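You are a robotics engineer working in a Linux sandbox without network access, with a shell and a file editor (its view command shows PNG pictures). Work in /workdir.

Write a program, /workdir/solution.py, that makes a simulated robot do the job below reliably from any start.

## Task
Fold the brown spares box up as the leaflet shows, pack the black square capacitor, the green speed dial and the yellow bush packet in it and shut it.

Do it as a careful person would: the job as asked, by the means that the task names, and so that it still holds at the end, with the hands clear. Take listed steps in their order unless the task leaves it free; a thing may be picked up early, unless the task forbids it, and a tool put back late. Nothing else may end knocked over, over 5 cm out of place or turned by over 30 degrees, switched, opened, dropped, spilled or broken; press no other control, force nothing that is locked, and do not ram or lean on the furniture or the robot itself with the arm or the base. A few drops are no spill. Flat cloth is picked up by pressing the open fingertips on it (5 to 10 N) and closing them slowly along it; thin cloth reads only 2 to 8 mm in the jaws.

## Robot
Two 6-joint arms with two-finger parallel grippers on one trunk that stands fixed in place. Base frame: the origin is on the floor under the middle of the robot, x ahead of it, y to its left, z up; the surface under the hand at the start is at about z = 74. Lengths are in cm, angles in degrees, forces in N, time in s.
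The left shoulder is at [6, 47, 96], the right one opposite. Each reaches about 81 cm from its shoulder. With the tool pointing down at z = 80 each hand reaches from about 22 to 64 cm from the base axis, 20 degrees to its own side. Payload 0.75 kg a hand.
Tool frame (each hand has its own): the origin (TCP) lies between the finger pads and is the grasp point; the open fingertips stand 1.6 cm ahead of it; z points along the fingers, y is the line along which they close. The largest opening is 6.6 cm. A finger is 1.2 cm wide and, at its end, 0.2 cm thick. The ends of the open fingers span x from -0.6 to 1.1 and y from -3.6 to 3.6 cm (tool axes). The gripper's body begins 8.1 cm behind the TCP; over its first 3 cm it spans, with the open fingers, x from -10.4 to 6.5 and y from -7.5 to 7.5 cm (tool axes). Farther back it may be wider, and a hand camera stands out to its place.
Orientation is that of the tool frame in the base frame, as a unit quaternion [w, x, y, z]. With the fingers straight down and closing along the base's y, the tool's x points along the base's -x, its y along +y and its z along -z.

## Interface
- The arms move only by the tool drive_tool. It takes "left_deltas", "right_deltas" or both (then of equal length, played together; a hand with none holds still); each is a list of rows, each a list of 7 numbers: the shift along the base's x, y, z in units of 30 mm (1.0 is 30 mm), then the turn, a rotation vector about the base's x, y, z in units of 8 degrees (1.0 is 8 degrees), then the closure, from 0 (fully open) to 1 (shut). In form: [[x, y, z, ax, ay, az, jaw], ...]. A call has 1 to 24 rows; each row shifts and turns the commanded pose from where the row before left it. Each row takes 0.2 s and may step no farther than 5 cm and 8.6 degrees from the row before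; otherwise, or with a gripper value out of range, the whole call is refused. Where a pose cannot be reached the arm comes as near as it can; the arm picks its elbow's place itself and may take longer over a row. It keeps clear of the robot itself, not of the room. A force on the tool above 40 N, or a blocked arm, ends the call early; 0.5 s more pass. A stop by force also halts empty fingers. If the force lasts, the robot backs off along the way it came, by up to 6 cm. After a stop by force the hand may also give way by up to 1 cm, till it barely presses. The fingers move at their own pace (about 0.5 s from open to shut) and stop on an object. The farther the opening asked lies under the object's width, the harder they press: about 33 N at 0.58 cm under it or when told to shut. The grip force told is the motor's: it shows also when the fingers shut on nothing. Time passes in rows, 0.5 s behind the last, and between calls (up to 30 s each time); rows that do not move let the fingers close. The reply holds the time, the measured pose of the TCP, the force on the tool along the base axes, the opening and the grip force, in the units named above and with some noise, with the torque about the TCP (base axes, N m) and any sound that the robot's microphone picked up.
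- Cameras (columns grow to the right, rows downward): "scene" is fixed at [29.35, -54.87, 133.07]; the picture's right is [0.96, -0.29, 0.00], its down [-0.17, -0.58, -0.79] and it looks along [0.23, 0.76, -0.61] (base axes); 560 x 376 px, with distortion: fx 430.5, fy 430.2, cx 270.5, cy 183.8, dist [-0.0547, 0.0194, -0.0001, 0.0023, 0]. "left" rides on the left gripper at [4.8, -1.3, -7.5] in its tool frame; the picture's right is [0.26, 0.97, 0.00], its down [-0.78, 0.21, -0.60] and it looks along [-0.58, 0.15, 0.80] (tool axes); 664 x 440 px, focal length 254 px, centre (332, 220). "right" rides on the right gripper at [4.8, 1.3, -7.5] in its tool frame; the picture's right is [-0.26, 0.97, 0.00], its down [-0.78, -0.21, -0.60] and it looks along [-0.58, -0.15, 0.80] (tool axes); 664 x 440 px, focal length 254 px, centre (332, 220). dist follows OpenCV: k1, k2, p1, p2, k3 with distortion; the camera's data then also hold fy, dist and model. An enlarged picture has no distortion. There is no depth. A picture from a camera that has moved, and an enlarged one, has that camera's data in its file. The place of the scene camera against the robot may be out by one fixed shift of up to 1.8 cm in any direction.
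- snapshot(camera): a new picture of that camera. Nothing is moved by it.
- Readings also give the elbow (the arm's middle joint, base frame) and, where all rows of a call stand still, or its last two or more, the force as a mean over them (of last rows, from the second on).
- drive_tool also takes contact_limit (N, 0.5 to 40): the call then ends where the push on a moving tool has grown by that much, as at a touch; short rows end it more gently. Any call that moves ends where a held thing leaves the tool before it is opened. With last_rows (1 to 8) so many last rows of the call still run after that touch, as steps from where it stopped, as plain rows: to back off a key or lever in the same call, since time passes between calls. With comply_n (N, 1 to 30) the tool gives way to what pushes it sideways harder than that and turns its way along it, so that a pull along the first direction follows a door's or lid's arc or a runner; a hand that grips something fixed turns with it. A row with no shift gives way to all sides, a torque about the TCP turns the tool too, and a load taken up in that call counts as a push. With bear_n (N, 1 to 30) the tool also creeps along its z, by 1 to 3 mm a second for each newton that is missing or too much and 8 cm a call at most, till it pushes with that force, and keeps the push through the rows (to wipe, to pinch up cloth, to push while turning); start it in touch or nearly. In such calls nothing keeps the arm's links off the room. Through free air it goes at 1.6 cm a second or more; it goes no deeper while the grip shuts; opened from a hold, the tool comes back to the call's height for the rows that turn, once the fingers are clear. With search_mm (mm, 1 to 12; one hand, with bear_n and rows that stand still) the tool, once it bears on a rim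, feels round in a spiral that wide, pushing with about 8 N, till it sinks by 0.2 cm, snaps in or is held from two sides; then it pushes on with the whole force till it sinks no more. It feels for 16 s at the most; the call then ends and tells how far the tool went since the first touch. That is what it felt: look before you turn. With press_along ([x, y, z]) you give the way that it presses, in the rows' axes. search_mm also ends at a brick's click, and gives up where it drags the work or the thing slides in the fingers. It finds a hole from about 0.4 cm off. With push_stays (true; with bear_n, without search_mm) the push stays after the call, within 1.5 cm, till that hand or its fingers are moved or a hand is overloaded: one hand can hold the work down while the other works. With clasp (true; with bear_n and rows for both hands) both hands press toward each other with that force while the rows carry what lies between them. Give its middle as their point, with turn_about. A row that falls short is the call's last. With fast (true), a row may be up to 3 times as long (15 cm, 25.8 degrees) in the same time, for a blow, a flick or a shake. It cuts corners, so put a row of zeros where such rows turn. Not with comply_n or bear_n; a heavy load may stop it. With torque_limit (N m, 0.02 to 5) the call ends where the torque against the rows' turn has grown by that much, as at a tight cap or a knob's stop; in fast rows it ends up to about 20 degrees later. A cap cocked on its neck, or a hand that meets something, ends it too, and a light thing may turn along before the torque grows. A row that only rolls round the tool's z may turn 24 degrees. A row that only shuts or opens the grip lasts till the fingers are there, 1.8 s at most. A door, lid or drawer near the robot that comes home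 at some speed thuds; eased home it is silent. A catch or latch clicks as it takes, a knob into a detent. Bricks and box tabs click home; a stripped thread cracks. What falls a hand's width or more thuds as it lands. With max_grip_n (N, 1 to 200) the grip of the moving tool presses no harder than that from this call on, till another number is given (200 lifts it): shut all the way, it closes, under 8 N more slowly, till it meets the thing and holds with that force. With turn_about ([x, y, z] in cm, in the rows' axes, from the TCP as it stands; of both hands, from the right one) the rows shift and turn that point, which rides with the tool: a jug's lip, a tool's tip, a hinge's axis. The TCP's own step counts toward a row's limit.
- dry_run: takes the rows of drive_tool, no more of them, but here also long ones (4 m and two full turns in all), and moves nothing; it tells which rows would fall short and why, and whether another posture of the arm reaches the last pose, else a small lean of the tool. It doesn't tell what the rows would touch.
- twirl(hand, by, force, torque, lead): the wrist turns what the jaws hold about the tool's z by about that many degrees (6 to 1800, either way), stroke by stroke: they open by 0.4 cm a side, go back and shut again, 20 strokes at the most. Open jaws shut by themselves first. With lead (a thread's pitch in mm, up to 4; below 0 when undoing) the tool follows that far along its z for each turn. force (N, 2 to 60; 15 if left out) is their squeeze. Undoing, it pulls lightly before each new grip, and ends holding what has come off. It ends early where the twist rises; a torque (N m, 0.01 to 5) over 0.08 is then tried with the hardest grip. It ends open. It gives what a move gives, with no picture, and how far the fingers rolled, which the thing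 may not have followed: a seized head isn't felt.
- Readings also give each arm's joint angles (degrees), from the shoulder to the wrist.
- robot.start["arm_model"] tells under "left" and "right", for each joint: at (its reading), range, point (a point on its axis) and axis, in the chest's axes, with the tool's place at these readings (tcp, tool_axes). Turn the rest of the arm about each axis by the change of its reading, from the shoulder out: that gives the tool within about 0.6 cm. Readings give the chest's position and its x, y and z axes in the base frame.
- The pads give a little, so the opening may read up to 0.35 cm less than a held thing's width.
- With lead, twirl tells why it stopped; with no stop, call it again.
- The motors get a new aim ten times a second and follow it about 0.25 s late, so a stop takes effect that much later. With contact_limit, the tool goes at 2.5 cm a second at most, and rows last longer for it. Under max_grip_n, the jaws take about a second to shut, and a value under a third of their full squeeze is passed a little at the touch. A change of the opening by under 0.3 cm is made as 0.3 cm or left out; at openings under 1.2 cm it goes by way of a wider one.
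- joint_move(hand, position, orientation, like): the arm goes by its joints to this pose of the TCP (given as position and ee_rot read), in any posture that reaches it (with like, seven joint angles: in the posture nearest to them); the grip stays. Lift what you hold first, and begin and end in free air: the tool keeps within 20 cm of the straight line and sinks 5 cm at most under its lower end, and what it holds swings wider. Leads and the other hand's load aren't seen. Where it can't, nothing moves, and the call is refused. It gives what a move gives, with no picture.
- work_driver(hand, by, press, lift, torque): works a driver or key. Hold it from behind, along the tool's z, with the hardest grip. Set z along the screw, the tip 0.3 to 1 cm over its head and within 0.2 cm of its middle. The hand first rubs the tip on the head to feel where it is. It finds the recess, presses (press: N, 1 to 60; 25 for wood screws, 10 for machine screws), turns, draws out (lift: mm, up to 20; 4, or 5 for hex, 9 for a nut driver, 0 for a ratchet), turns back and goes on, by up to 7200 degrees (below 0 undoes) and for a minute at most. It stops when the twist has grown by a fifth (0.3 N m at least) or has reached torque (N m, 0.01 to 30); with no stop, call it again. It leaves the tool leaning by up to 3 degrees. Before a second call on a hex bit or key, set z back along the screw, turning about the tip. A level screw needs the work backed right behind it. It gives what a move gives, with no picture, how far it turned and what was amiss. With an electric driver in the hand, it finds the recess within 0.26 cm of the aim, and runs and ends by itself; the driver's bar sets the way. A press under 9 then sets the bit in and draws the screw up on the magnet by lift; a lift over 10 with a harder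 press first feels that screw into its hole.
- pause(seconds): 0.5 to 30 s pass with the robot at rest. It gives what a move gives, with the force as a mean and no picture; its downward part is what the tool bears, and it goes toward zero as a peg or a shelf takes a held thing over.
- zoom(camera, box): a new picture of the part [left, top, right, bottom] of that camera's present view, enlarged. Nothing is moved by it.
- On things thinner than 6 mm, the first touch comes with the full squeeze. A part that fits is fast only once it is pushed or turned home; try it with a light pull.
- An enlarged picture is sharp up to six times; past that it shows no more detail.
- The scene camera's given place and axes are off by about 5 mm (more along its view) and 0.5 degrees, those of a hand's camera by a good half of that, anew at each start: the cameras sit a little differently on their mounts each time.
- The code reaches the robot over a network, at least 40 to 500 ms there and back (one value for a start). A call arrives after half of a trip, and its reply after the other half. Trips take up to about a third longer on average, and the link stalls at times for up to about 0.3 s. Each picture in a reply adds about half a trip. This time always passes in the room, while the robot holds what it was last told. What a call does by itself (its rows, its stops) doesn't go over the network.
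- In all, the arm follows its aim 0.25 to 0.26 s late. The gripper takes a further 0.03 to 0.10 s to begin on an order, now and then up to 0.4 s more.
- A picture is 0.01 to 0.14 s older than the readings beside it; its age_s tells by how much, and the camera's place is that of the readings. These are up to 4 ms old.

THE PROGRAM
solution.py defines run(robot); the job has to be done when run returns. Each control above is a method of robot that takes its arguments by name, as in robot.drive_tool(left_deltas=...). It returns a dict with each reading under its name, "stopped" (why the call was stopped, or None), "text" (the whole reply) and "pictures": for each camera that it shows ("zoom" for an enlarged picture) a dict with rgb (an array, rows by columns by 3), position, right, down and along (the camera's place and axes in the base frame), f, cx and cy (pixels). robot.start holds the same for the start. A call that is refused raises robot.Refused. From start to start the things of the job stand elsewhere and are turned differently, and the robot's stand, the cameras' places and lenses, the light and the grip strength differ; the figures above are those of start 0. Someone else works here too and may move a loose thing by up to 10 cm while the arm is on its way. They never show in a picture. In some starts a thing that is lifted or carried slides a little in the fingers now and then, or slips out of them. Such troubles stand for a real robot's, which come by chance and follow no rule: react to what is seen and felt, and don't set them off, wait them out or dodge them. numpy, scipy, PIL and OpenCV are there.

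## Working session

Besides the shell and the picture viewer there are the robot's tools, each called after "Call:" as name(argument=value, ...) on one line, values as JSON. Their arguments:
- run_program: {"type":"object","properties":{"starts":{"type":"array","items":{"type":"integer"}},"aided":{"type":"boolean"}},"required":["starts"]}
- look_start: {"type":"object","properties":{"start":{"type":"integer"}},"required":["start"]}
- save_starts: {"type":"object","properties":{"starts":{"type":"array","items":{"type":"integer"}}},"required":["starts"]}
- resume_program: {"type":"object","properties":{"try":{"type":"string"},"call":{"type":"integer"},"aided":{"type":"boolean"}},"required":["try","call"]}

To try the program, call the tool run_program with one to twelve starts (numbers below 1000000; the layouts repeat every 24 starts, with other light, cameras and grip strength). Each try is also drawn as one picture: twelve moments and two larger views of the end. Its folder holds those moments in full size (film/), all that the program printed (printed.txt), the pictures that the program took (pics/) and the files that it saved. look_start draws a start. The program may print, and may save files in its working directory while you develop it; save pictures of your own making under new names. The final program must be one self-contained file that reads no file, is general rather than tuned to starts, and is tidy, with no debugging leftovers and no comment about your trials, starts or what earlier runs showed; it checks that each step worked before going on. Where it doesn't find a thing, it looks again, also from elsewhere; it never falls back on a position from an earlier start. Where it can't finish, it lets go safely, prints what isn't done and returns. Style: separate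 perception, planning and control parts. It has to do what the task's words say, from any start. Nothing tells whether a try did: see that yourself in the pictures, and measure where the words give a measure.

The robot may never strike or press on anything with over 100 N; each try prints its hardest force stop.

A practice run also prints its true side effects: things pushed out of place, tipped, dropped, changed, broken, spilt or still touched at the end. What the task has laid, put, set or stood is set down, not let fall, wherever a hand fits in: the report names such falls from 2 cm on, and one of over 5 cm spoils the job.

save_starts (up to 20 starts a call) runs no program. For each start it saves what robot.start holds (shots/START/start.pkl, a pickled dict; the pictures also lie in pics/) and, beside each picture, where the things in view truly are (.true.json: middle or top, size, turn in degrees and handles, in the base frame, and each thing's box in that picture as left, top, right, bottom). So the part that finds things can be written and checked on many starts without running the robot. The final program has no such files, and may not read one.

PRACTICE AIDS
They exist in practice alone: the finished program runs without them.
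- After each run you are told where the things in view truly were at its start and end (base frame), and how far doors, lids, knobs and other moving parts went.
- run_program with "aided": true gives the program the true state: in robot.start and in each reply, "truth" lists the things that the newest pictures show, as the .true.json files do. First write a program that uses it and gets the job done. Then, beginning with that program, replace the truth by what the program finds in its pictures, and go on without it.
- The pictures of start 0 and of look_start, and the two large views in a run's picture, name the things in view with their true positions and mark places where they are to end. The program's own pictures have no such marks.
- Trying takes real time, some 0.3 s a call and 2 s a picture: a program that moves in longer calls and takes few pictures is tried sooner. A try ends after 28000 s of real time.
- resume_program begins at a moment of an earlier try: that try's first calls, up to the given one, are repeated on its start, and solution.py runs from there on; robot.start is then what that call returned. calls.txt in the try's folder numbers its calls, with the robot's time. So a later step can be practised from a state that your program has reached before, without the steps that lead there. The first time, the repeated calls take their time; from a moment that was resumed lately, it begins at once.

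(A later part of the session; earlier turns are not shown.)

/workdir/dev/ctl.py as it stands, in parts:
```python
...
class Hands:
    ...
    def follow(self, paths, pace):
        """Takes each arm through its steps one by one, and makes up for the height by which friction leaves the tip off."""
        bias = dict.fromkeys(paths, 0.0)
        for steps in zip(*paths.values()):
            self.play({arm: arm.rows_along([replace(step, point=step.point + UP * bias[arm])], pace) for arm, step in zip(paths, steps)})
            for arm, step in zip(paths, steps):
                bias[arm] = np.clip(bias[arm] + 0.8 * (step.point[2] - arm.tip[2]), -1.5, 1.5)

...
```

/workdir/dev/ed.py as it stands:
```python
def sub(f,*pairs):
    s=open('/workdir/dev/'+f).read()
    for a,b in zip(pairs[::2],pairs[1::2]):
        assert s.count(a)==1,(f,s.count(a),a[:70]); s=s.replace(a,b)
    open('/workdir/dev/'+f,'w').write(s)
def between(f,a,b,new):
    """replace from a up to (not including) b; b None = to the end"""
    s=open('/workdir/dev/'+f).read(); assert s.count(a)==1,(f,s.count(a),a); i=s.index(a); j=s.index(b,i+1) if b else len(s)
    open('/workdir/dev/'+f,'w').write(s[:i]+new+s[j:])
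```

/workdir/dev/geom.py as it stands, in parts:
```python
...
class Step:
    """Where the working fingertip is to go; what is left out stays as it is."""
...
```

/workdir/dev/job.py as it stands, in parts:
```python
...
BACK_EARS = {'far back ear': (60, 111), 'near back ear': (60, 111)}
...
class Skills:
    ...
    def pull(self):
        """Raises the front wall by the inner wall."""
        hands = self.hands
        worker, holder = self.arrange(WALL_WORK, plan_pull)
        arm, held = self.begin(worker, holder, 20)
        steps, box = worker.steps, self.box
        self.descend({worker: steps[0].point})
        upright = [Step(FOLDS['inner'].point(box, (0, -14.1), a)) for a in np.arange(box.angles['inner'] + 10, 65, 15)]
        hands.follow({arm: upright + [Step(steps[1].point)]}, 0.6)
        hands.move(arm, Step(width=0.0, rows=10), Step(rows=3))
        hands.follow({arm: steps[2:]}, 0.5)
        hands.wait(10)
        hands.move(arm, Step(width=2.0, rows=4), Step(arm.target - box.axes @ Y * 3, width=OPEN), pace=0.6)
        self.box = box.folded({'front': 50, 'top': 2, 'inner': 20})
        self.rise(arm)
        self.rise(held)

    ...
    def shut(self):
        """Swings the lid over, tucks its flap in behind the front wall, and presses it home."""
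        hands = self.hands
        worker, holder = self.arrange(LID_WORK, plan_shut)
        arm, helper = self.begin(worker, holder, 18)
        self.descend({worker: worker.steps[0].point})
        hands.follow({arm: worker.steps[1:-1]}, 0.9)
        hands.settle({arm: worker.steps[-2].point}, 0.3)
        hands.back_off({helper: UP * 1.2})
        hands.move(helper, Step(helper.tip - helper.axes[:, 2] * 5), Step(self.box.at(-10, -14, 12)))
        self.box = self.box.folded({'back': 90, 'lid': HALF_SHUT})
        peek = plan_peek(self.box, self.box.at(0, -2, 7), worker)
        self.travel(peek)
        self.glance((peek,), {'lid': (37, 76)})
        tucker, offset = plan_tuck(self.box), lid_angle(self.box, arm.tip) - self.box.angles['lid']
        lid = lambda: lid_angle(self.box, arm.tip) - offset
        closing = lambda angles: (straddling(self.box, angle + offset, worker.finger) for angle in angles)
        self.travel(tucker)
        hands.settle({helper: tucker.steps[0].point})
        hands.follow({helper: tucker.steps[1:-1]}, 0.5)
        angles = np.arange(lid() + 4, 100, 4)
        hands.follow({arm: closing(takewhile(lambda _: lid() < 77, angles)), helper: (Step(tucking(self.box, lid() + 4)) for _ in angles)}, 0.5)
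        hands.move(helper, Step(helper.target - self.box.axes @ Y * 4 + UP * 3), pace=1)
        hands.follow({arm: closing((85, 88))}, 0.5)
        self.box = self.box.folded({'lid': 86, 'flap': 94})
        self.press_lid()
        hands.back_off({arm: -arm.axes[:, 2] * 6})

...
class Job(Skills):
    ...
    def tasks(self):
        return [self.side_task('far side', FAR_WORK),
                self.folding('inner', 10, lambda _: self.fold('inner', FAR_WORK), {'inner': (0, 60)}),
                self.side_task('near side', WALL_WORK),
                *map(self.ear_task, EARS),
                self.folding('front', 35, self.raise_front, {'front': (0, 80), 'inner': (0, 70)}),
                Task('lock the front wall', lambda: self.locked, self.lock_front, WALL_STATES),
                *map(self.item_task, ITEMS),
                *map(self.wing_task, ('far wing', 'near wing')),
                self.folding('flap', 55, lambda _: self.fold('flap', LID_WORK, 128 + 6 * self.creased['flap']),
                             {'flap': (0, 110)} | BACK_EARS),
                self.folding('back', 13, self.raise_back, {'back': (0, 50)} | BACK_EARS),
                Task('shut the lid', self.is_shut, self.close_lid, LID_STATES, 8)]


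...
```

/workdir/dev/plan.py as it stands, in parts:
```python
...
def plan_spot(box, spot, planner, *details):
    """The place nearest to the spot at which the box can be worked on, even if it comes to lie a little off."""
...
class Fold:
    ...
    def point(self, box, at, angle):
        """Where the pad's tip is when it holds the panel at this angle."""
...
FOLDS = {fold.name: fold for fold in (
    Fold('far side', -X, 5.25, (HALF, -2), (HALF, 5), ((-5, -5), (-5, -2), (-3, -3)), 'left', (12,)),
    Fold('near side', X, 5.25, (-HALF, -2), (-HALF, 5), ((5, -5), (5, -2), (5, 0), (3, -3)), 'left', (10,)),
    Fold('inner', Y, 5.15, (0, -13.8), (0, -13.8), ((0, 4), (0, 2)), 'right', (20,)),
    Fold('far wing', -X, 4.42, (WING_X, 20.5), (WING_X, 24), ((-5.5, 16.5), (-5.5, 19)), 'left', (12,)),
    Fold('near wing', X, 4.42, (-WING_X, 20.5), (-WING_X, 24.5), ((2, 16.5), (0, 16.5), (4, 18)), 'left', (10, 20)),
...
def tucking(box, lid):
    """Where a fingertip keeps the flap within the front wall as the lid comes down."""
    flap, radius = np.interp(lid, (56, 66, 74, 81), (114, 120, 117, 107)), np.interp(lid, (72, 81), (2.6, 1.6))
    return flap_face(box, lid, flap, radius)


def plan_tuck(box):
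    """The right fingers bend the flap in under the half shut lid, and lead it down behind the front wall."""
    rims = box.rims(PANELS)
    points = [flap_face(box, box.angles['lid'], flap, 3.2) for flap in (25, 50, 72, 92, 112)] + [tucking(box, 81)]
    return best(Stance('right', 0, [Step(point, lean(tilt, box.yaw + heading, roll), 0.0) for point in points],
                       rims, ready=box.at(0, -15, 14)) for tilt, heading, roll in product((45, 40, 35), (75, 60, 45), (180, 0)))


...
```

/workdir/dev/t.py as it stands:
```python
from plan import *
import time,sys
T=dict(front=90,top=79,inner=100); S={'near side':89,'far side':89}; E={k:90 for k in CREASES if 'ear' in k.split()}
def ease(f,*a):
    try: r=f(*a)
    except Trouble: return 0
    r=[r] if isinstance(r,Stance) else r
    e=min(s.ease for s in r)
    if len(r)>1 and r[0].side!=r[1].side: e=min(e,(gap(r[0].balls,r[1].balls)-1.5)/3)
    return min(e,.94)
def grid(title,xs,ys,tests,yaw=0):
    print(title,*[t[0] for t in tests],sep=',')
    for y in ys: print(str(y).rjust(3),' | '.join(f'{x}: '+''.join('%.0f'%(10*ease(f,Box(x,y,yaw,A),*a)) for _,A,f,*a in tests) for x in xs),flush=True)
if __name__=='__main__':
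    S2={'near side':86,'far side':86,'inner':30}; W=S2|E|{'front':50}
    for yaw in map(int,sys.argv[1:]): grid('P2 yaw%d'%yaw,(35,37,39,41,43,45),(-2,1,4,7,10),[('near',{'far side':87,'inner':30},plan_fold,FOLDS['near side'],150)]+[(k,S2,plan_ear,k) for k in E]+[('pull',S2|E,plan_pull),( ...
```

```bash
cd /workdir/dev; python - <<'EOF'
from ed import *
sub('plan.py',"(114, 120, 117, 107))","(121, 126, 122, 110))","for flap in (25, 50, 72, 92, 112)]","for flap in (25, 50, 72, 95, 118)]")
sub('job.py',"        hands.follow({arm: closing(takewhile(lambda _: lid() < 77, angles)), helper: (Step(tucking(self.box, lid() + 4)) for _ in angles)}, 0.5)\n",
"        free = takewhile(lambda _: lid() < 77 and np.linalg.norm(arm.force) < 20, angles)\n        hands.follow({arm: closing(free), helper: (Step(tucking(self.box, lid() + 4)) for _ in angles)}, 0.5)\n",
"{'back': (0, 50)} | BACK_EARS","{'back': (0, 60)} | BACK_EARS")
EOF
grep 'top=[0-9]*(-[1-9][0-9])' ../runs/086_start86/log.txt | sed -n '1p;$p' | cut -c1-150; sed -n '/> pull/,/^L/p' ../runs/086_start78/more.txt | grep -v '^travel' | sed -n '12,24p' | cut -c3-110; python s21.py '086*' 2>&1 | tail -12 | cut -c1-150
```

```text
G 259s c168 q0.96/134 (35.4,10.3,7) top=18(-18) inner=17(+15) MISS
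G 1132s c739 q0.61/25 (42.2,8.3,-1) front=41(+7) top=19(-16) inner=18(+6) ffe=86(+4) MISS
408 666.4 l[ 0.3 -0.1 0.1] F[-7 6 23.] w0.0 b20 
666s c409 q0.93/64 (42.3,9.7,1)[ 0.2 -0.5  0.2] inner=23(+4) ns=80(+5) 
410 668.3 r[ -0.2 -20.7  2.5] F[1 1 2.] w6.6  
411 669.2 r[ -0 -20.6  1.6] F[-2 -1 1.] w6.6  
412 670.2 r[ -0.1 -20.8  1.1] F[0 1 1.] w6.6  
413 671.9 r[ -0.1 -18.5  1.8] F[-3 -4 1.] w6.6  
414 673.2 r[ -0.3 -17.6  2.6] F[-2 -0 -2.] w6.6  top=1 inner=24
415 675.0 r[ -0.3 -14.9  3.5] F[-2 -3 2.] w6.6  
416 678.3 r[ -0.2 -15  3.1] F[ 4 5 -2.] w0.0  
417 679.2 r[ -0.1 -14.6  4 ] F[-2 -3 1.] w0.0  
418 680.3 r[ -0.1 -14.2  4.7] F[-3 -3 1.] w0.0  
419 681.6 r[ -0.1 -13.5  5.5] F[-3 -4 2.] w0.0  box=(42.5,9.7,1)
420 683.0 r[ -0.2 -12.8  6.3] F[-3 -4 0.] w0.0  
far side a0 n5 P12 lat3>0 max25 | a9 n4 P13 lat3>-2 max63 | a0 n5 P12 lat2>-1 max24 | a9 n5 P11 lat2>-2 max75 | a0 n5 P13 lat-0>-1 max31 | a10 n6 P14 
inner a0 n3 P13 lat-6>-3 max29 | a0 n3 P14 lat-9>-5 max52 | a0 n3 P16 lat-10>-5 max52 | a0 n3 P17 lat-9>-6 max47 | a0 n4 P15 lat-7>-1 max14 | a3 n4 P1
near side a0 n5 P14 lat5>-0 max73 | a0 n4 P14 lat6>1 max74 | a0 n4 P12 lat5>2 max76 | a0 n5 P16 lat9>6 max76 | a0 n5 P13 lat4>-2 max72 | a0 n4 P12 lat
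far wing a0 n4 P16 lat-4>-2 max16 | a5 n4 P14 lat-5>-3 max65 | a0 n4 P17 lat-5>-2 max23 | a8 n4 P16 lat-5>-3 max65 | a0 n4 P16 lat-4>-2 max13 | a2 n6 
near wing a0 n3 P11 lat6>3 max1 | a0 n4 P19 lat13>1 max22 | a9 n4 P13 lat4>-1 max102 | a0 n4 P13 lat5>4 max1 | a1 n3 P10 lat4>5 max7 | a0 n5 P15 lat6>
flap a0 n4 P12 lat-4>-0 max60 | a0 n3 P10 lat-11>-4 max14 | a0 n4 P12 lat-6>-1 max19 | a4 n2 P5 lat-9>1 max71 | a0 n3 P9 lat-8>2 max0 | a0 n4 P16 lat-
```

```bash
cd /workdir/dev; python - <<'EOF'
from ed import *
sub('job.py',"upright = [Step(FOLDS['inner'].point(box, (0, -14.1), a)) for a in np.arange(box.angles['inner'] + 10, 65, 15)]","upright = [Step(FOLDS['inner'].point(box, (0, -13.5), a)) for a in np.arange(box.angles['inner'] + 3, 58, 13)]")
EOF
cat > t7.py <<'EOF'
from t import *
A=T|S|E; W={'far wing':96}; W2=W|{'near wing':96}; F=W2|{'flap':68}
if sys.argv[1]=='a':
    for yaw in (-4,1): grid('yaw%d'%yaw,(38.5,40,41.5),(-6.5,-5.5,-4),[('fw',A,plan_fold,FOLDS['far wing'],170),('nw',A|W,plan_fold,FOLDS['near wing'],170),('flap',A|W2,plan_fold,FOLDS['flap'],128),('ear',A|F,plan_ear,'near back ear'),('lift',A|F,plan_lift),('shut',A|F|{'back':22},plan_shut),('press',A|F|{'back':88,'lid':86,'flap':94},plan_lid_press)],yaw)
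else:
    S2={'near side':86,'far side':86,'inner':30,'far front ear':-15}; W=S2|E|{'front':50}
    for yaw in (-3,1): grid('P2 yaw%d'%yaw,(40.5,41.3,42.2),(7.6,9.2),[('near',{'far side':87,'inner':30},plan_fold,FOLDS['near side'],150)]+[(k,S2,plan_ear,k) for k in E]+[('pull',S2|E,plan_pull),('nudge n',W,plan_nudge,'near side',93),('f',W,plan_nudge,'far side',93),('roll',W,plan_roll)],yaw)
    t=time.time(); print(plan_spot(Box(42,9,-2,S2|{'far front ear':-26}),(41.3,8.4,-3),plan_ear,'far front ear'),time.time()-t)
    grid('far',(32,34.5,37),(7,12),[('far',{},plan_fold,FOLDS['far side'],152),('inner',{'far side':88},plan_fold,FOLDS['inner'],60)])
EOF
(python t7.py a > o1.txt &  python t7.py b > o2.txt; wait); cat o1.txt o2.txt; python -c "import dbg"
```

```text
yaw-4,fw,nw,flap,ear,lift,shut,press
-6.5 38.5: 9897779 | 40: 9898999 | 41.5: 8798799
-5.5 38.5: 9898999 | 40: 9898999 | 41.5: 9898999
 -4 38.5: 9898999 | 40: 9798999 | 41.5: 9788999
yaw1,fw,nw,flap,ear,lift,shut,press
-6.5 38.5: 9098899 | 40: 9898999 | 41.5: 9798799
-5.5 38.5: 9098799 | 40: 9798999 | 41.5: 9698999
 -4 38.5: 9098999 | 40: 9798999 | 41.5: 9598999
P2 yaw-3,near,near front ear,near back ear,far front ear,far back ear,pull,nudge n,f,roll
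7.6 40.5: 899895995 | 41.3: 999795995 | 42.2: 999595895
9.2 40.5: 899799895 | 41.3: 999599895 | 42.2: 999099895
P2 yaw1,near,near front ear,near back ear,far front ear,far back ear,pull,nudge n,f,roll
7.6 40.5: 799495995 | 41.3: 999095995 | 42.2: 999095895
9.2 40.5: 799099795 | 41.3: 999099795 | 42.2: 999099795
[39.8  8.4 -3. ] 0.9616611003875732
far,far,inner
  7 32: 90 | 34.5: 90 | 37: 90
 12 32: 99 | 34.5: 99 | 37: 99
```

Call:
run_program(starts=[116,97,104,110,96,98,99,100,101,103,105,108], aided=true)

```text
start 116: the program ran to its end; ended at 1726 s after 929 calls; force stops 0; side effects: none; picture: runs/087_start116/film.png
truly, at the start (base frame, cm): brown spares box middle [32.2, 10.9, 74.1], turned -4.0 degrees; black square capacitor middle [59.7, 26.1, 74.9], turned -129.0 degrees; brown spares box inside top [32.2, 11.0, 74.3], turned -4.0 degrees; green speed dial middle [59.6, 6.0, 74.9], turned 142.0 degrees; yellow bush packet middle [53.8, 14.3, 74.9], turned 174.0 degrees; brown spares box right lid wing middle [43.6, 31.5, 74.1], turned to 0.0 degrees (shut 90.0, open 0.0); brown spares box lid flap middle [34.6, 41.7, 74.1], turned to 0.0 degrees (shut 90.0, open 0.0); brown spares box lid middle [33.8, 31.9, 74.1], turned to 0.0 degrees (shut 90.0, open 0.0); long spacer middle [36.8, 56.5, 78.6], turned 90.0 degrees; brown spares box left lid wing middle [24.1, 33.0, 74.1], turned to 0.0 degrees (shut 90.0, open 0.0); brown spares box right back ear middle [43.8, 20.8, 74.1], turned to 0.0 degrees (shut 90.0, open 0.0); brown spares box back wall middle [33.0, 21.7, 74.1], turned to -0.0 degrees (shut 90.0, open 0.0); brown spares box front wall middle [31.4, 0.1, 74.1], turned to -0.0 degrees (shut 90.0, open 0.0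); brown spares box wall top middle [31.2, -2.9, 74.1], turned to -0.0 degrees (shut 90.0, open 0.0); brass thumb nut middle [31.8, 56.5, 75.5], turned 90.0 degrees; brown spares box inner wall middle [31.0, -5.8, 74.1], turned to -0.0 degrees (shut 90.0, open 0.0)
truly, at the end (base frame, cm): brown spares box middle [40.6, -5.7, 74.1], turned 1.0 degrees; brown spares box inside top [40.6, -5.5, 74.3], turned 1.0 degrees; brown spares box wall top middle [40.8, -13.5, 79.5], turned to 79.7 degrees (shut 90.0, open 0.0); brown spares box lid middle [40.6, -5.0, 79.1], turned to 94.7 degrees (shut 90.0, open 0.0); brown spares box inner wall middle [40.8, -13.1, 77.0], turned to 99.4 degrees (shut 90.0, open 0.0); brown spares box left lid wing middle [33.1, -5.4, 77.1], turned to 96.1 degrees (shut 90.0, open 0.0); brown spares box front wall middle [40.8, -13.8, 76.8], turned to 89.6 degrees (shut 90.0, open 0.0); brown spares box left side middle [32.5, -5.9, 76.8], turned to 91.4 degrees (shut 90.0, open 0.0); brown spares box lid flap middle [40.8, -12.7, 76.6], turned to 85.1 degrees (shut 90.0, open 0.0); brown spares box back wall middle [40.4, 2.6, 76.8], turned to 87.8 degrees (shut 90.0, open 0.0); brown spares box right side middle [48.7, -5.5, 76.8], turned to 89.7 degrees (shut 90.0, open 0.0); small folded blue t-shirt middle [40.0, -32.0, 77.1], turned -89.0 degrees; small folded grey t-shirt middle [40.3, -31.6, 75.0], turned -91.0 degrees; leaflet middle [77.7, 14.0, 87.3], turned -90.0 degrees
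truly, parts that move: brown spares box right lid wing turns from 90 (shut) to 0 (open) degrees: 0 at the start, 0 to 172 on the way, 96.3 at the end; brown spares box lid flap turns from 90 (shut) to 0 (open) degrees: 0 at the start, 0 to 131.4 on the way, 85.1 at the end; brown spares box lid turns from 90 (shut) to 0 (open) degrees: 0 at the start, -0.5 to 94.7 on the way, 94.7 at the end; brown spares box left lid wing turns from 90 (shut) to 0 (open) degrees: 0 at the start, 0 to 172 on the way, 96.1 at the end; brown spares box right back ear turns from 90 (shut) to 0 (open) degrees: 0 at the start, -27.9 to 152.7 on the way, 89.5 at the end; brown spares box back wall turns from 90 (shut) to 0 (open) degrees: -0 at the start, -1.6 to 90.5 on the way, 87.8 at the end; brown spares box front wall turns from 90 (shut) to 0 (open) degrees: -0 at the start, -0 to 90.5 on the way, 89.6 at the end; brown spares box wall top turns from 90 (shut) to 0 (open) degrees: -0 at the start, -3.1 to 80.5 on the way, 79.7 at the end

start 97: the program ran to its end; ended at 1736 s after 1054 calls; force stops 0; side effects: none; picture: runs/087_start97/film.png
truly, at the start (base frame, cm): brown spares box middle [38.6, 16.5, 74.1], turned 22.0 degrees; black square capacitor middle [60.5, 15.8, 74.9], turned -176.0 degrees; brown spares box inside top [38.5, 16.6, 74.3], turned 22.0 degrees; green speed dial middle [60.6, 6.1, 74.9], turned -134.0 degrees; yellow bush packet middle [58.4, -7.4, 74.9], turned 177.0 degrees; brown spares box back wall middle [34.6, 26.6, 74.1], turned to -0.0 degrees (shut 90.0, open 0.0); brown spares box left front ear middle [32.5, 2.5, 74.1], turned to -0.0 degrees (shut 90.0, open 0.0); brown spares box left back ear middle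 [24.6, 22.5, 74.1], turned to 0.0 degrees (shut 90.0, open 0.0); brown spares box inner wall middle [44.7, 0.9, 74.1], turned to -0.0 degrees (shut 90.0, open 0.0); brown spares box wall top middle [43.6, 3.6, 74.1], turned to -0.0 degrees (shut 90.0, open 0.0); brown spares box left side middle [28.5, 12.5, 74.1], turned to -0.0 degrees (shut 90.0, open 0.0); brown spares box front wall middle [42.5, 6.4, 74.1], turned to -0.0 degrees (shut 90.0, open 0.0); brown spares box right back ear middle [44.7, 30.4, 74.1], turned to 0.0 degrees (shut 90.0, open 0.0); brown spares box right side middle [48.6, 20.4, 74.1], turned to -0.0 degrees (shut 90.0, open 0.0); brown spares box lid middle [30.8, 36.1, 74.1], turned to 0.0 degrees (shut 90.0, open 0.0); brown spares box left lid wing middle [21.6, 32.9, 74.1], turned to 0.0 degrees (shut 90.0, open 0.0)
truly, at the end (base frame, cm): brown spares box inside top [41.6, -3.2, 74.3], turned -2.0 degrees; brown spares box wall top middle [41.3, -11.2, 79.5], turned to 79.2 degrees (shut 90.0, open 0.0); brown spares box lid middle [41.6, -2.7, 79.1], turned to 94.7 degrees (shut 90.0, open 0.0); brown spares box inner wall middle [41.3, -10.9, 77.0], turned to 99.9 degrees (shut 90.0, open 0.0); brown spares box front wall middle [41.3, -11.6, 76.8], turned to 89.6 degrees (shut 90.0, open 0.0); brown spares box left lid wing middle [34.1, -2.7, 77.1], turned to 94.6 degrees (shut 90.0, open 0.0); brown spares box left side middle [33.5, -3.1, 76.8], turned to 91.4 degrees (shut 90.0, open 0.0); brown spares box lid flap middle [41.3, -10.4, 76.6], turned to 85.1 degrees (shut 90.0, open 0.0); brown spares box back wall middle [41.9, 4.9, 76.8], turned to 87.8 degrees (shut 90.0, open 0.0); brown spares box right side middle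 [49.8, -3.7, 76.8], turned to 90.0 degrees (shut 90.0, open 0.0); small folded blue t-shirt middle [40.0, -32.0, 77.1], turned -89.0 degrees; small folded grey t-shirt middle [40.3, -31.5, 75.0], turned -91.0 degrees; leaflet middle [77.2, 12.9, 87.3], turned -92.0 degrees
truly, parts that move: brown spares box back wall turns from 90 (shut) to 0 (open) degrees: -0 at the start, -0.7 to 90.5 on the way, 87.8 at the end; brown spares box left front ear turns from 90 (shut) to 0 (open) degrees: -0 at the start, -37.6 to 150.6 on the way, 89.6 at the end; brown spares box left back ear turns from 90 (shut) to 0 (open) degrees: 0 at the start, -37.5 to 152.7 on the way, 89.5 at the end; brown spares box inner wall turns from 90 (shut) to 0 (open) degrees: -0 at the start, -0 to 138.6 on the way, 99.9 at the end; brown spares box wall top turns from 90 (shut) to 0 (open) degrees: -0 at the start, -1.3 to 80.8 on the way, 79.2 at the end; brown spares box left side turns from 90 (shut) to 0 (open) degrees: -0 at the start, -0 to 149.1 on the way, 91.4 at the end; brown spares box front wall turns from 90 (shut) to 0 (open) degrees: -0 at the start, -0 to 90.6 on the way, 89.6 at the end; brown spares box right back ear turns from 90 (shut) to 0 (open) degrees: 0 at the start, -45.9 to 153.9 on the way, 89.5 at the end

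start 104: the program ran to its end; ended at 1906 s after 1307 calls; force stops 0; side effects: none; picture: runs/087_start104/film.png
truly, at the start (base frame, cm): brown spares box middle [44.5, 16.8, 74.1], turned -15.0 degrees; black square capacitor middle [68.1, 24.9, 74.9], turned -136.0 degrees; brown spares box inside top [44.5, 17.0, 74.3], turned -15.0 degrees; green speed dial middle [56.9, -9.8, 74.9], turned 122.0 degrees; yellow bush packet middle [62.9, 12.2, 74.9], turned 49.0 degrees; brown spares box inner wall middle [40.1, 0.7, 74.1], turned to -0.0 degrees (shut 90.0, open 0.0); brown spares box wall top middle [40.9, 3.5, 74.1], turned to -0.0 degrees (shut 90.0, open 0.0); brown spares box front wall middle [41.6, 6.4, 74.1], turned to -0.0 degrees (shut 90.0, open 0.0); brown spares box left front ear middle [31.2, 9.3, 74.1], turned to -0.0 degrees (shut 90.0, open 0.0); brown spares box left back ear middle [36.9, 30.0, 74.1], turned to 0.0 degrees (shut 90.0, open 0.0); brown spares box right front ear middle [52.1, 3.6, 74.1], turned to -0.0 degrees (shut 90.0, open 0.0); brown spares box back wall middle [47.3, 27.3, 74.1], turned to -0.0 degrees (shut 90.0, open 0.0); brown spares box left side middle [34.0, 19.7, 74.1], turned to -0.0 degrees (shut 90.0, open 0.0); brown spares box left lid wing middle [40.7, 40.1, 74.1], turned to 0.0 degrees (shut 90.0, open 0.0); brown spares box lid middle [50.0, 37.2, 74.1], turned to 0.0 degrees (shut 90.0, open 0.0); long spacer middle [41.8, 51.5, 78.6], turned 90.0 degrees
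truly, at the end (base frame, cm): brown spares box middle [38.7, -7.1, 74.1], turned -1.0 degrees; brown spares box inside top [38.7, -7.0, 74.3], turned -1.0 degrees; brown spares box wall top middle [38.5, -15.0, 79.5], turned to 79.8 degrees (shut 90.0, open 0.0); brown spares box lid middle [38.7, -6.4, 79.2], turned to 94.3 degrees (shut 90.0, open 0.0); brown spares box inner wall middle [38.5, -14.6, 77.0], turned to 99.3 degrees (shut 90.0, open 0.0); brown spares box left lid wing middle [31.1, -6.6, 77.1], turned to 94.8 degrees (shut 90.0, open 0.0); brown spares box front wall middle [38.5, -15.3, 76.8], turned to 89.6 degrees (shut 90.0, open 0.0); brown spares box lid flap middle [38.5, -14.2, 76.7], turned to 85.6 degrees (shut 90.0, open 0.0); brown spares box left side middle [30.6, -7.0, 76.8], turned to 91.4 degrees (shut 90.0, open 0.0); brown spares box back wall middle [38.8, 1.1, 76.8], turned to 87.8 degrees (shut 90.0, open 0.0); brown spares box right side middle [46.8, -7.3, 76.8], turned to 89.8 degrees (shut 90.0, open 0.0); small folded blue t-shirt middle [45.0, -37.0, 77.1], turned -89.0 degrees; small folded grey t-shirt middle [45.3, -36.5, 75.0], turned -91.0 degrees
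truly, parts that move: brown spares box inner wall turns from 90 (shut) to 0 (open) degrees: -0 at the start, -0 to 132.7 on the way, 99.3 at the end; brown spares box wall top turns from 90 (shut) to 0 (open) degrees: -0 at the start, -1.4 to 80.4 on the way, 79.8 at the end; brown spares box front wall turns from 90 (shut) to 0 (open) degrees: -0 at the start, -0 to 90.5 on the way, 89.6 at the end; brown spares box left front ear turns from 90 (shut) to 0 (open) degrees: -0 at the start, -58.8 to 150.5 on the way, 89.6 at the end; brown spares box left back ear turns from 90 (shut) to 0 (open) degrees: 0 at the start, -58.8 to 156.3 on the way, 89.5 at the end; brown spares box right front ear turns from 90 (shut) to 0 (open) degrees: -0 at the start, -27.5 to 145 on the way, 89.6 at the end; brown spares box back wall turns from 90 (shut) to 0 (open) degrees: -0 at the start, -1.4 to 90.5 on the way, 87.8 at the end; brown spares box left side turns from 90 (shut) to 0 (open) degrees: -0 at the start, -0 to 154.8 on the way, 91.4 at the end

start 110: the program ran to its end; ended at 969 s after 608 calls; force stops 0; side effects: none; picture: runs/087_start110/film.png
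truly, at the start (base frame, cm): brown spares box middle [36.4, 18.2, 74.1], turned 22.0 degrees; black square capacitor middle [58.2, 23.1, 74.9], turned 102.0 degrees; brown spares box inside top [36.4, 18.4, 74.3], turned 22.0 degrees; green speed dial middle [57.2, 8.1, 74.9], turned 21.0 degrees; yellow bush packet middle [57.8, 15.1, 74.9], turned 165.0 degrees; brown spares box left front ear middle [30.4, 4.2, 74.1], turned to -0.0 degrees (shut 90.0, open 0.0); brown spares box wall top middle [41.6, 5.4, 74.1], turned to -0.0 degrees (shut 90.0, open 0.0); brown spares box inner wall middle [42.7, 2.7, 74.1], turned to -0.0 degrees (shut 90.0, open 0.0); brown spares box front wall middle [40.5, 8.2, 74.1], turned to -0.0 degrees (shut 90.0, open 0.0); brown spares box left side middle [26.4, 14.2, 74.1], turned to -0.0 degrees (shut 90.0, open 0.0); brown spares box right front ear middle [50.5, 12.2, 74.1], turned to -0.0 degrees (shut 90.0, open 0.0); brown spares box back wall middle [32.4, 28.3, 74.1], turned to -0.0 degrees (shut 90.0, open 0.0); brown spares box left back ear middle [22.4, 24.2, 74.1], turned to 0.0 degrees (shut 90.0, open 0.0); brown spares box right back ear middle [42.5, 32.2, 74.1], turned to 0.0 degrees (shut 90.0, open 0.0); brown spares box lid middle [28.6, 37.9, 74.1], turned to -0.0 degrees (shut 90.0, open 0.0); brown spares box right side middle [46.5, 22.2, 74.1], turned to -0.0 degrees (shut 90.0, open 0.0)
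truly, at the end (base frame, cm): brown spares box middle [39.1, 7.9, 74.2], turned -17.0 degrees; black square capacitor middle [59.2, 22.7, 74.9], turned 91.0 degrees; brown spares box inside top [39.2, 8.1, 74.3], turned -17.0 degrees; green speed dial middle [57.2, 8.1, 74.9], turned 21.0 degrees; yellow bush packet middle [57.8, 15.1, 74.9], turned 165.0 degrees; brown spares box left front ear middle [27.3, 0.4, 76.8], turned to -19.1 degrees (shut 90.0, open 0.0); brown spares box left side middle [31.2, 10.3, 76.8], turned to 88.1 degrees (shut 90.0, open 0.0); brown spares box left back ear middle [33.3, 20.7, 76.8], turned to -19.1 degrees (shut 90.0, open 0.0); brown spares box right front ear middle [44.0, -4.8, 76.8], turned to -1.7 degrees (shut 90.0, open 0.0); brown spares box inner wall middle [34.4, -7.9, 75.5], turned to 3.4 degrees (shut 90.0, open 0.0); brown spares box front wall middle [36.0, -2.4, 74.3], turned to 2.2 degrees (shut 90.0, open 0.0); brown spares box wall top middle [35.2, -5.3, 74.5], turned to 14.8 degrees (shut 90.0, open 0.0); brown spares box right back ear middle [50.7, 15.7, 76.8], turned to -11.1 degrees (shut 90.0, open 0.0); brown spares box lid middle [45.2, 28.2, 74.1], turned to 0.0 degrees (shut 90.0, open 0.0); brown spares box right side middle [47.0, 5.6, 76.8], turned to 87.2 degrees (shut 90.0, open 0.0); brown spares box back wall middle [42.2, 18.3, 74.2], turned to -0.0 degrees (shut 90.0, open 0.0)
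truly, parts that move: brown spares box left front ear turns from 90 (shut) to 0 (open) degrees: -0 at the start, -39 to -0 on the way, -19.1 at the end; brown spares box wall top turns from 90 (shut) to 0 (open) degrees: -0 at the start, -0.1 to 27.1 on the way, 14.8 at the end; brown spares box inner wall turns from 90 (shut) to 0 (open) degrees: -0 at the start, -0.3 to 15.4 on the way, 3.4 at the end; brown spares box front wall turns from 90 (shut) to 0 (open) degrees: -0 at the start, -0 to 35.2 on the way, 2.2 at the end; brown spares box left side turns from 90 (shut) to 0 (open) degrees: -0 at the start, -0 to 149.4 on the way, 88.1 at the end; brown spares box right front ear turns from 90 (shut) to 0 (open) degrees: -0 at the start, -25.6 to 1.4 on the way, -1.7 at the end; brown spares box back wall turns from 90 (shut) to 0 (open) degrees: -0 at the start, -0 to 0.1 on the way, -0 at the end; brown spares box left back ear turns from 90 (shut) to 0 (open) degrees: 0 at the start, -38.9 to 0 on the way, -19.1 at the end

start 96: the program ran to its end; ended at 1646 s after 932 calls; force stops 0; side effects: none; picture: runs/087_start96/film.png
truly, at the start (base frame, cm): brown spares box middle [37.1, 3.4, 74.1], turned -4.0 degrees; black square capacitor middle [58.7, 20.3, 74.9], turned 47.0 degrees; brown spares box inside top [37.1, 3.6, 74.3], turned -4.0 degrees; green speed dial middle [56.0, 27.1, 74.9], turned 176.0 degrees; yellow bush packet middle [59.9, 10.9, 74.9], turned 162.0 degrees; brown spares box left front ear middle [25.7, -6.6, 74.1], turned to -0.0 degrees (shut 90.0, open 0.0); brown spares box front wall middle [36.4, -7.4, 74.1], turned to -0.0 degrees (shut 90.0, open 0.0); brown spares box wall top middle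 [36.2, -10.4, 74.1], turned to -0.0 degrees (shut 90.0, open 0.0); brown spares box inner wall middle [36.1, -13.3, 74.1], turned to 0.0 degrees (shut 90.0, open 0.0); brown spares box left side middle [26.3, 4.1, 74.1], turned to -0.0 degrees (shut 90.0, open 0.0); brown spares box lid flap middle [39.0, 34.3, 74.1], turned to 0.0 degrees (shut 90.0, open 0.0); brown spares box lid middle [38.4, 24.5, 74.1], turned to 0.0 degrees (shut 90.0, open 0.0); brown spares box right front ear middle [47.2, -8.0, 74.1], turned to -0.0 degrees (shut 90.0, open 0.0); brown spares box left lid wing middle [28.7, 25.4, 74.1], turned to 0.0 degrees (shut 90.0, open 0.0); brown spares box right lid wing middle [48.2, 24.2, 74.1], turned to 0.0 degrees (shut 90.0, open 0.0); brown spares box left back ear middle [27.0, 14.8, 74.1], turned to 0.0 degrees (shut 90.0, open 0.0)
truly, at the end (base frame, cm): brown spares box inside top [41.5, -4.1, 74.3], turned 1.0 degrees; brown spares box wall top middle [41.7, -12.2, 79.5], turned to 80.1 degrees (shut 90.0, open 0.0); brown spares box lid middle [41.5, -3.7, 79.1], turned to 94.2 degrees (shut 90.0, open 0.0); brown spares box inner wall middle [41.7, -11.8, 77.0], turned to 99.1 degrees (shut 90.0, open 0.0); brown spares box front wall middle [41.7, -12.5, 76.8], turned to 89.6 degrees (shut 90.0, open 0.0); brown spares box left lid wing middle [34.0, -4.0, 77.1], turned to 94.3 degrees (shut 90.0, open 0.0); brown spares box lid flap middle [41.7, -11.4, 76.6], turned to 85.6 degrees (shut 90.0, open 0.0); brown spares box left side middle [33.5, -4.5, 76.8], turned to 91.4 degrees (shut 90.0, open 0.0); brown spares box back wall middle [41.4, 3.9, 76.8], turned to 88.2 degrees (shut 90.0, open 0.0); brown spares box right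 side middle [49.7, -4.2, 76.8], turned to 89.6 degrees (shut 90.0, open 0.0); small folded blue t-shirt middle [40.0, -32.0, 77.1], turned -89.0 degrees; small folded grey t-shirt middle [40.3, -31.6, 75.0], turned -91.0 degrees; leaflet middle [77.7, 14.0, 87.3], turned -90.0 degrees
truly, parts that move: brown spares box left front ear turns from 90 (shut) to 0 (open) degrees: -0 at the start, -40.4 to 152.7 on the way, 89.6 at the end; brown spares box front wall turns from 90 (shut) to 0 (open) degrees: -0 at the start, -0 to 90.5 on the way, 89.6 at the end; brown spares box wall top turns from 90 (shut) to 0 (open) degrees: -0 at the start, -2.4 to 80.4 on the way, 80.1 at the end; brown spares box inner wall turns from 90 (shut) to 0 (open) degrees: 0 at the start, 0 to 131.8 on the way, 99.1 at the end; brown spares box left side turns from 90 (shut) to 0 (open) degrees: -0 at the start, -0 to 149.7 on the way, 91.4 at the end; brown spares box lid flap turns from 90 (shut) to 0 (open) degrees: 0 at the start, 0 to 133.2 on the way, 85.6 at the end; brown spares box lid turns from 90 (shut) to 0 (open) degrees: 0 at the start, -0.4 to 94.2 on the way, 94.2 at the end; brown spares box right front ear turns from 90 (shut) to 0 (open) degrees: -0 at the start, -24.7 to 146.1 on the way, 89.6 at the end

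start 98: the program ran to its end; ended at 1738 s after 987 calls; force stops 1, the hardest at 47 N; side effects: none; picture: runs/087_start98/film.png
truly, at the start (base frame, cm): brown spares box middle [35.8, 4.2, 74.1], turned 31.0 degrees; black square capacitor middle [56.5, 31.6, 74.9], turned 74.0 degrees; brown spares box inside top [35.7, 4.3, 74.3], turned 31.0 degrees; green speed dial middle [58.4, -0.5, 74.9], turned -169.0 degrees; yellow bush packet middle [54.0, 12.6, 74.9], turned -157.0 degrees; brown spares box right lid wing middle [33.2, 27.6, 74.1], turned to 0.0 degrees (shut 90.0, open 0.0); brown spares box right back ear middle [39.6, 18.9, 74.1], turned to 0.0 degrees (shut 90.0, open 0.0); brown spares box left side middle [26.4, -1.3, 74.1], turned to -0.0 degrees (shut 90.0, open 0.0); brown spares box left front ear middle [31.9, -10.6, 74.1], turned to -0.0 degrees (shut 90.0, open 0.0); brown spares box lid middle [25.0, 22.4, 74.1], turned to -0.0 degrees (shut 90.0, open 0.0); brown spares box back wall middle [30.3, 13.5, 74.1], turned to -0.0 degrees (shut 90.0, open 0.0); brown spares box lid flap middle [20.0, 30.8, 74.1], turned to 0.0 degrees (shut 90.0, open 0.0); brown spares box front wall middle [41.3, -5.2, 74.1], turned to -0.0 degrees (shut 90.0, open 0.0); brown spares box wall top middle [42.8, -7.7, 74.1], turned to -0.0 degrees (shut 90.0, open 0.0); brown spares box left back ear middle [21.0, 7.9, 74.1], turned to 0.0 degrees (shut 90.0, open 0.0); brown spares box right side middle [45.1, 9.7, 74.1], turned to -0.0 degrees (shut 90.0, open 0.0)
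truly, at the end (base frame, cm): brown spares box inside top [41.2, -4.5, 74.3], turned 0.0 degrees; brown spares box wall top middle [41.2, -12.5, 79.5], turned to 80.3 degrees (shut 90.0, open 0.0); brown spares box lid middle [41.2, -4.0, 79.1], turned to 94.7 degrees (shut 90.0, open 0.0); brown spares box left lid wing middle [33.6, -4.3, 77.1], turned to 94.8 degrees (shut 90.0, open 0.0); brown spares box inner wall middle [41.2, -12.2, 76.9], turned to 98.8 degrees (shut 90.0, open 0.0); brown spares box left side middle [33.1, -4.7, 76.8], turned to 91.4 degrees (shut 90.0, open 0.0); brown spares box front wall middle [41.2, -12.9, 76.8], turned to 89.6 degrees (shut 90.0, open 0.0); brown spares box lid flap middle [41.2, -11.7, 76.6], turned to 85.1 degrees (shut 90.0, open 0.0); brown spares box back wall middle [41.1, 3.6, 76.8], turned to 87.8 degrees (shut 90.0, open 0.0); brown spares box right side middle [49.3, -4.7, 76.8], turned to 89.7 degrees (shut 90.0, open 0.0); small folded blue t-shirt middle [40.0, -32.0, 77.1], turned -89.0 degrees; small folded grey t-shirt middle [40.3, -31.6, 75.0], turned -91.0 degrees; leaflet middle [74.5, 16.5, 87.3], turned -92.0 degrees
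truly, parts that move: brown spares box right lid wing turns from 90 (shut) to 0 (open) degrees: 0 at the start, 0 to 170.7 on the way, 94.8 at the end; brown spares box right back ear turns from 90 (shut) to 0 (open) degrees: 0 at the start, -34.4 to 152.2 on the way, 89.5 at the end; brown spares box left side turns from 90 (shut) to 0 (open) degrees: -0 at the start, -0 to 148.2 on the way, 91.4 at the end; brown spares box left front ear turns from 90 (shut) to 0 (open) degrees: -0 at the start, -33.8 to 150.6 on the way, 89.6 at the end; brown spares box lid turns from 90 (shut) to 0 (open) degrees: -0 at the start, -0.4 to 94.7 on the way, 94.7 at the end; brown spares box back wall turns from 90 (shut) to 0 (open) degrees: -0 at the start, -1.4 to 90.5 on the way, 87.8 at the end; brown spares box lid flap turns from 90 (shut) to 0 (open) degrees: 0 at the start, 0 to 132.4 on the way, 85.1 at the end; brown spares box front wall turns from 90 (shut) to 0 (open) degrees: -0 at the start, -0 to 90.5 on the way, 89.6 at the end

start 99: the program ran to its end; ended at 1742 s after 988 calls; force stops 1, the hardest at 47 N; side effects: none; picture: runs/087_start99/film.png
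truly, at the start (base frame, cm): brown spares box middle [36.0, 3.7, 74.1], turned 11.0 degrees; black square capacitor middle [59.9, -1.2, 74.9], turned 38.0 degrees; brown spares box inside top [36.0, 3.9, 74.3], turned 11.0 degrees; green speed dial middle [58.4, 29.7, 74.9], turned 133.0 degrees; yellow bush packet middle [55.1, 17.5, 74.9], turned 53.0 degrees; brown spares box lid middle [32.0, 24.4, 74.1], turned to 0.0 degrees (shut 90.0, open 0.0); brown spares box right lid wing middle [41.5, 26.6, 74.1], turned to 0.0 degrees (shut 90.0, open 0.0); brown spares box lid flap middle [30.1, 34.1, 74.1], turned to 0.0 degrees (shut 90.0, open 0.0); brown spares box left lid wing middle [22.4, 22.9, 74.1], turned to 0.0 degrees (shut 90.0, open 0.0); brown spares box back wall middle [34.0, 14.3, 74.1], turned to -0.0 degrees (shut 90.0, open 0.0); brown spares box right back ear middle [44.6, 16.3, 74.1], turned to 0.0 degrees (shut 90.0, open 0.0); brown spares box left front ear middle [27.5, -8.9, 74.1], turned to -0.0 degrees (shut 90.0, open 0.0); brown spares box left side middle [25.4, 1.6, 74.1], turned to -0.0 degrees (shut 90.0, open 0.0); brown spares box front wall middle [38.1, -6.9, 74.1], turned to -0.0 degrees (shut 90.0, open 0.0); brown spares box left back ear middle [23.4, 12.2, 74.1], turned to 0.0 degrees (shut 90.0, open 0.0); brown spares box wall top middle [38.7, -9.9, 74.1], turned to -0.0 degrees (shut 90.0, open 0.0)
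truly, at the end (base frame, cm): brown spares box middle [37.8, -5.7, 74.1], turned -1.0 degrees; brown spares box inside top [37.8, -5.5, 74.3], turned -1.0 degrees; brown spares box wall top middle [37.6, -13.5, 79.5], turned to 79.9 degrees (shut 90.0, open 0.0); brown spares box lid middle [37.8, -5.0, 79.2], turned to 94.0 degrees (shut 90.0, open 0.0); brown spares box inner wall middle [37.6, -13.1, 77.0], turned to 99.2 degrees (shut 90.0, open 0.0); brown spares box lid flap middle [37.6, -12.7, 76.8], turned to 85.8 degrees (shut 90.0, open 0.0); brown spares box front wall middle [37.6, -13.9, 76.8], turned to 89.6 degrees (shut 90.0, open 0.0); brown spares box left lid wing middle [30.3, -5.1, 77.2], turned to 96.4 degrees (shut 90.0, open 0.0); brown spares box left side middle [29.7, -5.5, 76.8], turned to 91.4 degrees (shut 90.0, open 0.0); brown spares box back wall middle [38.0, 2.6, 76.8], turned to 87.8 degrees (shut 90.0, open 0.0); brown spares box right side middle [46.0, -5.8, 76.8], turned to 89.7 degrees (shut 90.0, open 0.0); small folded blue t-shirt middle [40.0, -32.0, 77.1], turned -89.0 degrees; small folded grey t-shirt middle [40.3, -31.5, 75.0], turned -91.0 degrees; leaflet middle [78.1, 16.2, 87.3], turned -91.0 degrees
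truly, parts that move: brown spares box lid turns from 90 (shut) to 0 (open) degrees: 0 at the start, -0.5 to 94 on the way, 94 at the end; brown spares box right lid wing turns from 90 (shut) to 0 (open) degrees: 0 at the start, 0 to 172 on the way, 97.2 at the end; brown spares box lid flap turns from 90 (shut) to 0 (open) degrees: 0 at the start, 0 to 135.6 on the way, 85.8 at the end; brown spares box left lid wing turns from 90 (shut) to 0 (open) degrees: 0 at the start, 0 to 172 on the way, 96.4 at the end; brown spares box back wall turns from 90 (shut) to 0 (open) degrees: -0 at the start, -1.6 to 90.5 on the way, 87.8 at the end; brown spares box right back ear turns from 90 (shut) to 0 (open) degrees: 0 at the start, -26.3 to 155.4 on the way, 89.7 at the end; brown spares box left front ear turns from 90 (shut) to 0 (open) degrees: -0 at the start, -53 to 154.8 on the way, 89.6 at the end; brown spares box left side turns from 90 (shut) to 0 (open) degrees: -0 at the start, -0 to 153.1 on the way, 91.4 at the end

start 100: the program ran to its end; ended at 1447 s after 956 calls; force stops 0; side effects: none; picture: runs/087_start100/film.png
truly, at the start (base frame, cm): brown spares box middle [42.4, 11.0, 74.1], turned 8.0 degrees; black square capacitor middle [62.6, 13.4, 74.9], turned 89.0 degrees; brown spares box inside top [42.4, 11.2, 74.3], turned 8.0 degrees; green speed dial middle [60.2, 21.8, 74.9], turned 168.0 degrees; yellow bush packet middle [60.8, -5.4, 74.9], turned 103.0 degrees; brown spares box left front ear middle [33.3, -1.1, 74.1], turned to -0.0 degrees (shut 90.0, open 0.0); brown spares box inner wall middle [44.8, -5.6, 74.1], turned to -0.0 degrees (shut 90.0, open 0.0); brown spares box wall top middle [44.4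, -2.6, 74.1], turned to -0.0 degrees (shut 90.0, open 0.0); brown spares box front wall middle [44.0, 0.3, 74.1], turned to -0.0 degrees (shut 90.0, open 0.0); brown spares box left side middle [31.7, 9.5, 74.1], turned to -0.0 degrees (shut 90.0, open 0.0); brown spares box lid middle [39.5, 32.0, 74.1], turned to 0.0 degrees (shut 90.0, open 0.0); brown spares box right lid wing middle [49.1, 33.7, 74.1], turned to 0.0 degrees (shut 90.0, open 0.0); brown spares box back wall middle [40.9, 21.8, 74.1], turned to -0.0 degrees (shut 90.0, open 0.0); brown spares box left lid wing middle [29.8, 30.9, 74.1], turned to 0.0 degrees (shut 90.0, open 0.0); brown spares box lid flap middle [38.1, 41.7, 74.1], turned to 0.0 degrees (shut 90.0, open 0.0); brown spares box right back ear middle [51.6, 23.2, 74.1], turned to 0.0 degrees (shut 90.0, open 0.0)
truly, at the end (base frame, cm): brown spares box middle [39.8, -5.9, 74.1], turned 0.0 degrees; brown spares box inside top [39.8, -5.7, 74.3], turned 0.0 degrees; brown spares box wall top middle [39.7, -13.7, 79.5], turned to 80.9 degrees (shut 90.0, open 0.0); brown spares box lid middle [39.8, -5.2, 79.2], turned to 94.2 degrees (shut 90.0, open 0.0); brown spares box inner wall middle [39.7, -13.4, 76.9], turned to 98.2 degrees (shut 90.0, open 0.0); brown spares box front wall middle [39.7, -14.1, 76.8], turned to 89.5 degrees (shut 90.0, open 0.0); brown spares box lid flap middle [39.7, -12.9, 76.7], turned to 85.6 degrees (shut 90.0, open 0.0); brown spares box left lid wing middle [32.2, -5.4, 77.1], turned to 91.9 degrees (shut 90.0, open 0.0); brown spares box left side middle [31.7, -5.8, 76.8], turned to 91.4 degrees (shut 90.0, open 0.0); brown spares box back wall middle [39.9, 2.4, 76.8], turned to 87.7 degrees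 (shut 90.0, open 0.0); brown spares box right side middle [48.0, -5.9, 76.8], turned to 89.7 degrees (shut 90.0, open 0.0); small folded blue t-shirt middle [40.0, -32.0, 77.1], turned -89.0 degrees; small folded grey t-shirt middle [40.3, -31.5, 75.0], turned -91.0 degrees; leaflet middle [77.7, 14.0, 87.3], turned -90.0 degrees
truly, parts that move: brown spares box left front ear turns from 90 (shut) to 0 (open) degrees: -0 at the start, -29.3 to 150.6 on the way, 89.6 at the end; brown spares box inner wall turns from 90 (shut) to 0 (open) degrees: -0 at the start, -0 to 132.3 on the way, 98.2 at the end; brown spares box wall top turns from 90 (shut) to 0 (open) degrees: -0 at the start, -3.8 to 81.5 on the way, 80.9 at the end; brown spares box front wall turns from 90 (shut) to 0 (open) degrees: -0 at the start, -0 to 90.5 on the way, 89.5 at the end; brown spares box left side turns from 90 (shut) to 0 (open) degrees: -0 at the start, -0 to 147.2 on the way, 91.4 at the end; brown spares box lid turns from 90 (shut) to 0 (open) degrees: 0 at the start, -0.4 to 94.7 on the way, 94.2 at the end; brown spares box right lid wing turns from 90 (shut) to 0 (open) degrees: 0 at the start, 0 to 172 on the way, 94.9 at the end; brown spares box back wall turns from 90 (shut) to 0 (open) degrees: -0 at the start, -1.4 to 90.5 on the way, 87.7 at the end

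start 101: the program ran to its end; ended at 1465 s after 868 calls; force stops 0; side effects: none; picture: runs/087_start101/film.png
truly, at the start (base frame, cm): brown spares box middle [35.5, 11.4, 74.1], turned -15.0 degrees; black square capacitor middle [59.7, 15.3, 74.9], turned 88.0 degrees; brown spares box inside top [35.6, 11.6, 74.3], turned -15.0 degrees; green speed dial middle [51.5, -2.9, 74.9], turned -29.0 degrees; yellow bush packet middle [60.4, 26.6, 74.9], turned -21.0 degrees; brown spares box inner wall middle [31.3, -4.8, 74.1], turned to -0.0 degrees (shut 90.0, open 0.0); brown spares box wall top middle [32.0, -1.9, 74.1], turned to -0.0 degrees (shut 90.0, open 0.0); brown spares box front wall middle [32.8, 1.0, 74.1], turned to -0.0 degrees (shut 90.0, open 0.0); brown spares box left front ear middle [22.4, 3.8, 74.1], turned to -0.0 degrees (shut 90.0, open 0.0); brown spares box right front ear middle [43.3, -1.7, 74.1], turned to -0.0 degrees (shut 90.0, open 0.0); brown spares box lid middle [40.9, 31.9, 74.1], turned to 0.0 degrees (shut 90.0, open 0.0); brown spares box left side middle [25.1, 14.2, 74.1], turned to -0.0 degrees (shut 90.0, open 0.0); brown spares box lid flap middle [43.4, 41.4, 74.1], turned to 0.0 degrees (shut 90.0, open 0.0); brown spares box left lid wing middle [31.5, 34.7, 74.1], turned to 0.0 degrees (shut 90.0, open 0.0); brown spares box right lid wing middle [50.4, 29.7, 74.1], turned to 0.0 degrees (shut 90.0, open 0.0); brown spares box back wall middle [38.3, 21.9, 74.1], turned to -0.0 degrees (shut 90.0, open 0.0)
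truly, at the end (base frame, cm): brown spares box inside top [41.2, -4.5, 74.3], turned -1.0 degrees; brown spares box wall top middle [41.1, -12.5, 79.5], turned to 80.6 degrees (shut 90.0, open 0.0); brown spares box lid middle [41.2, -3.9, 79.1], turned to 94.7 degrees (shut 90.0, open 0.0); brown spares box inner wall middle [41.1, -12.1, 76.9], turned to 98.5 degrees (shut 90.0, open 0.0); brown spares box left lid wing middle [33.7, -4.1, 77.1], turned to 95.5 degrees (shut 90.0, open 0.0); brown spares box front wall middle [41.1, -12.8, 76.8], turned to 89.6 degrees (shut 90.0, open 0.0); brown spares box left side middle [33.1, -4.5, 76.8], turned to 91.4 degrees (shut 90.0, open 0.0); brown spares box lid flap middle [41.1, -11.6, 76.6], turned to 85.1 degrees (shut 90.0, open 0.0); brown spares box back wall middle [41.3, 3.6, 76.8], turned to 87.8 degrees (shut 90.0, open 0.0); brown spares box right side middle [49.3, -4.7, 76.8], turned to 89.8 degrees (shut 90.0, open 0.0); small folded blue t-shirt middle [40.0, -32.0, 77.1], turned -89.0 degrees; small folded grey t-shirt middle [40.3, -31.6, 75.0], turned -91.0 degrees; leaflet middle [76.7, 13.4, 87.3], turned -90.0 degrees
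truly, parts that move: brown spares box inner wall turns from 90 (shut) to 0 (open) degrees: -0 at the start, -0 to 136 on the way, 98.5 at the end; brown spares box wall top turns from 90 (shut) to 0 (open) degrees: -0 at the start, -3.8 to 81 on the way, 80.6 at the end; brown spares box front wall turns from 90 (shut) to 0 (open) degrees: -0 at the start, -0 to 90.5 on the way, 89.6 at the end; brown spares box left front ear turns from 90 (shut) to 0 (open) degrees: -0 at the start, -40.8 to 152.6 on the way, 89.6 at the end; brown spares box right front ear turns from 90 (shut) to 0 (open) degrees: -0 at the start, -27.9 to 147.8 on the way, 89.6 at the end; brown spares box lid turns from 90 (shut) to 0 (open) degrees: 0 at the start, -0.5 to 94.7 on the way, 94.7 at the end; brown spares box left side turns from 90 (shut) to 0 (open) degrees: -0 at the start, -0 to 149.8 on the way, 91.4 at the end; brown spares box lid flap turns from 90 (shut) to 0 (open) degrees: 0 at the start, 0 to 130.4 on the way, 85.1 at the end

start 103: the program ran to its end; ended at 1708 s after 945 calls; force stops 0; side effects: none; picture: runs/087_start103/film.png
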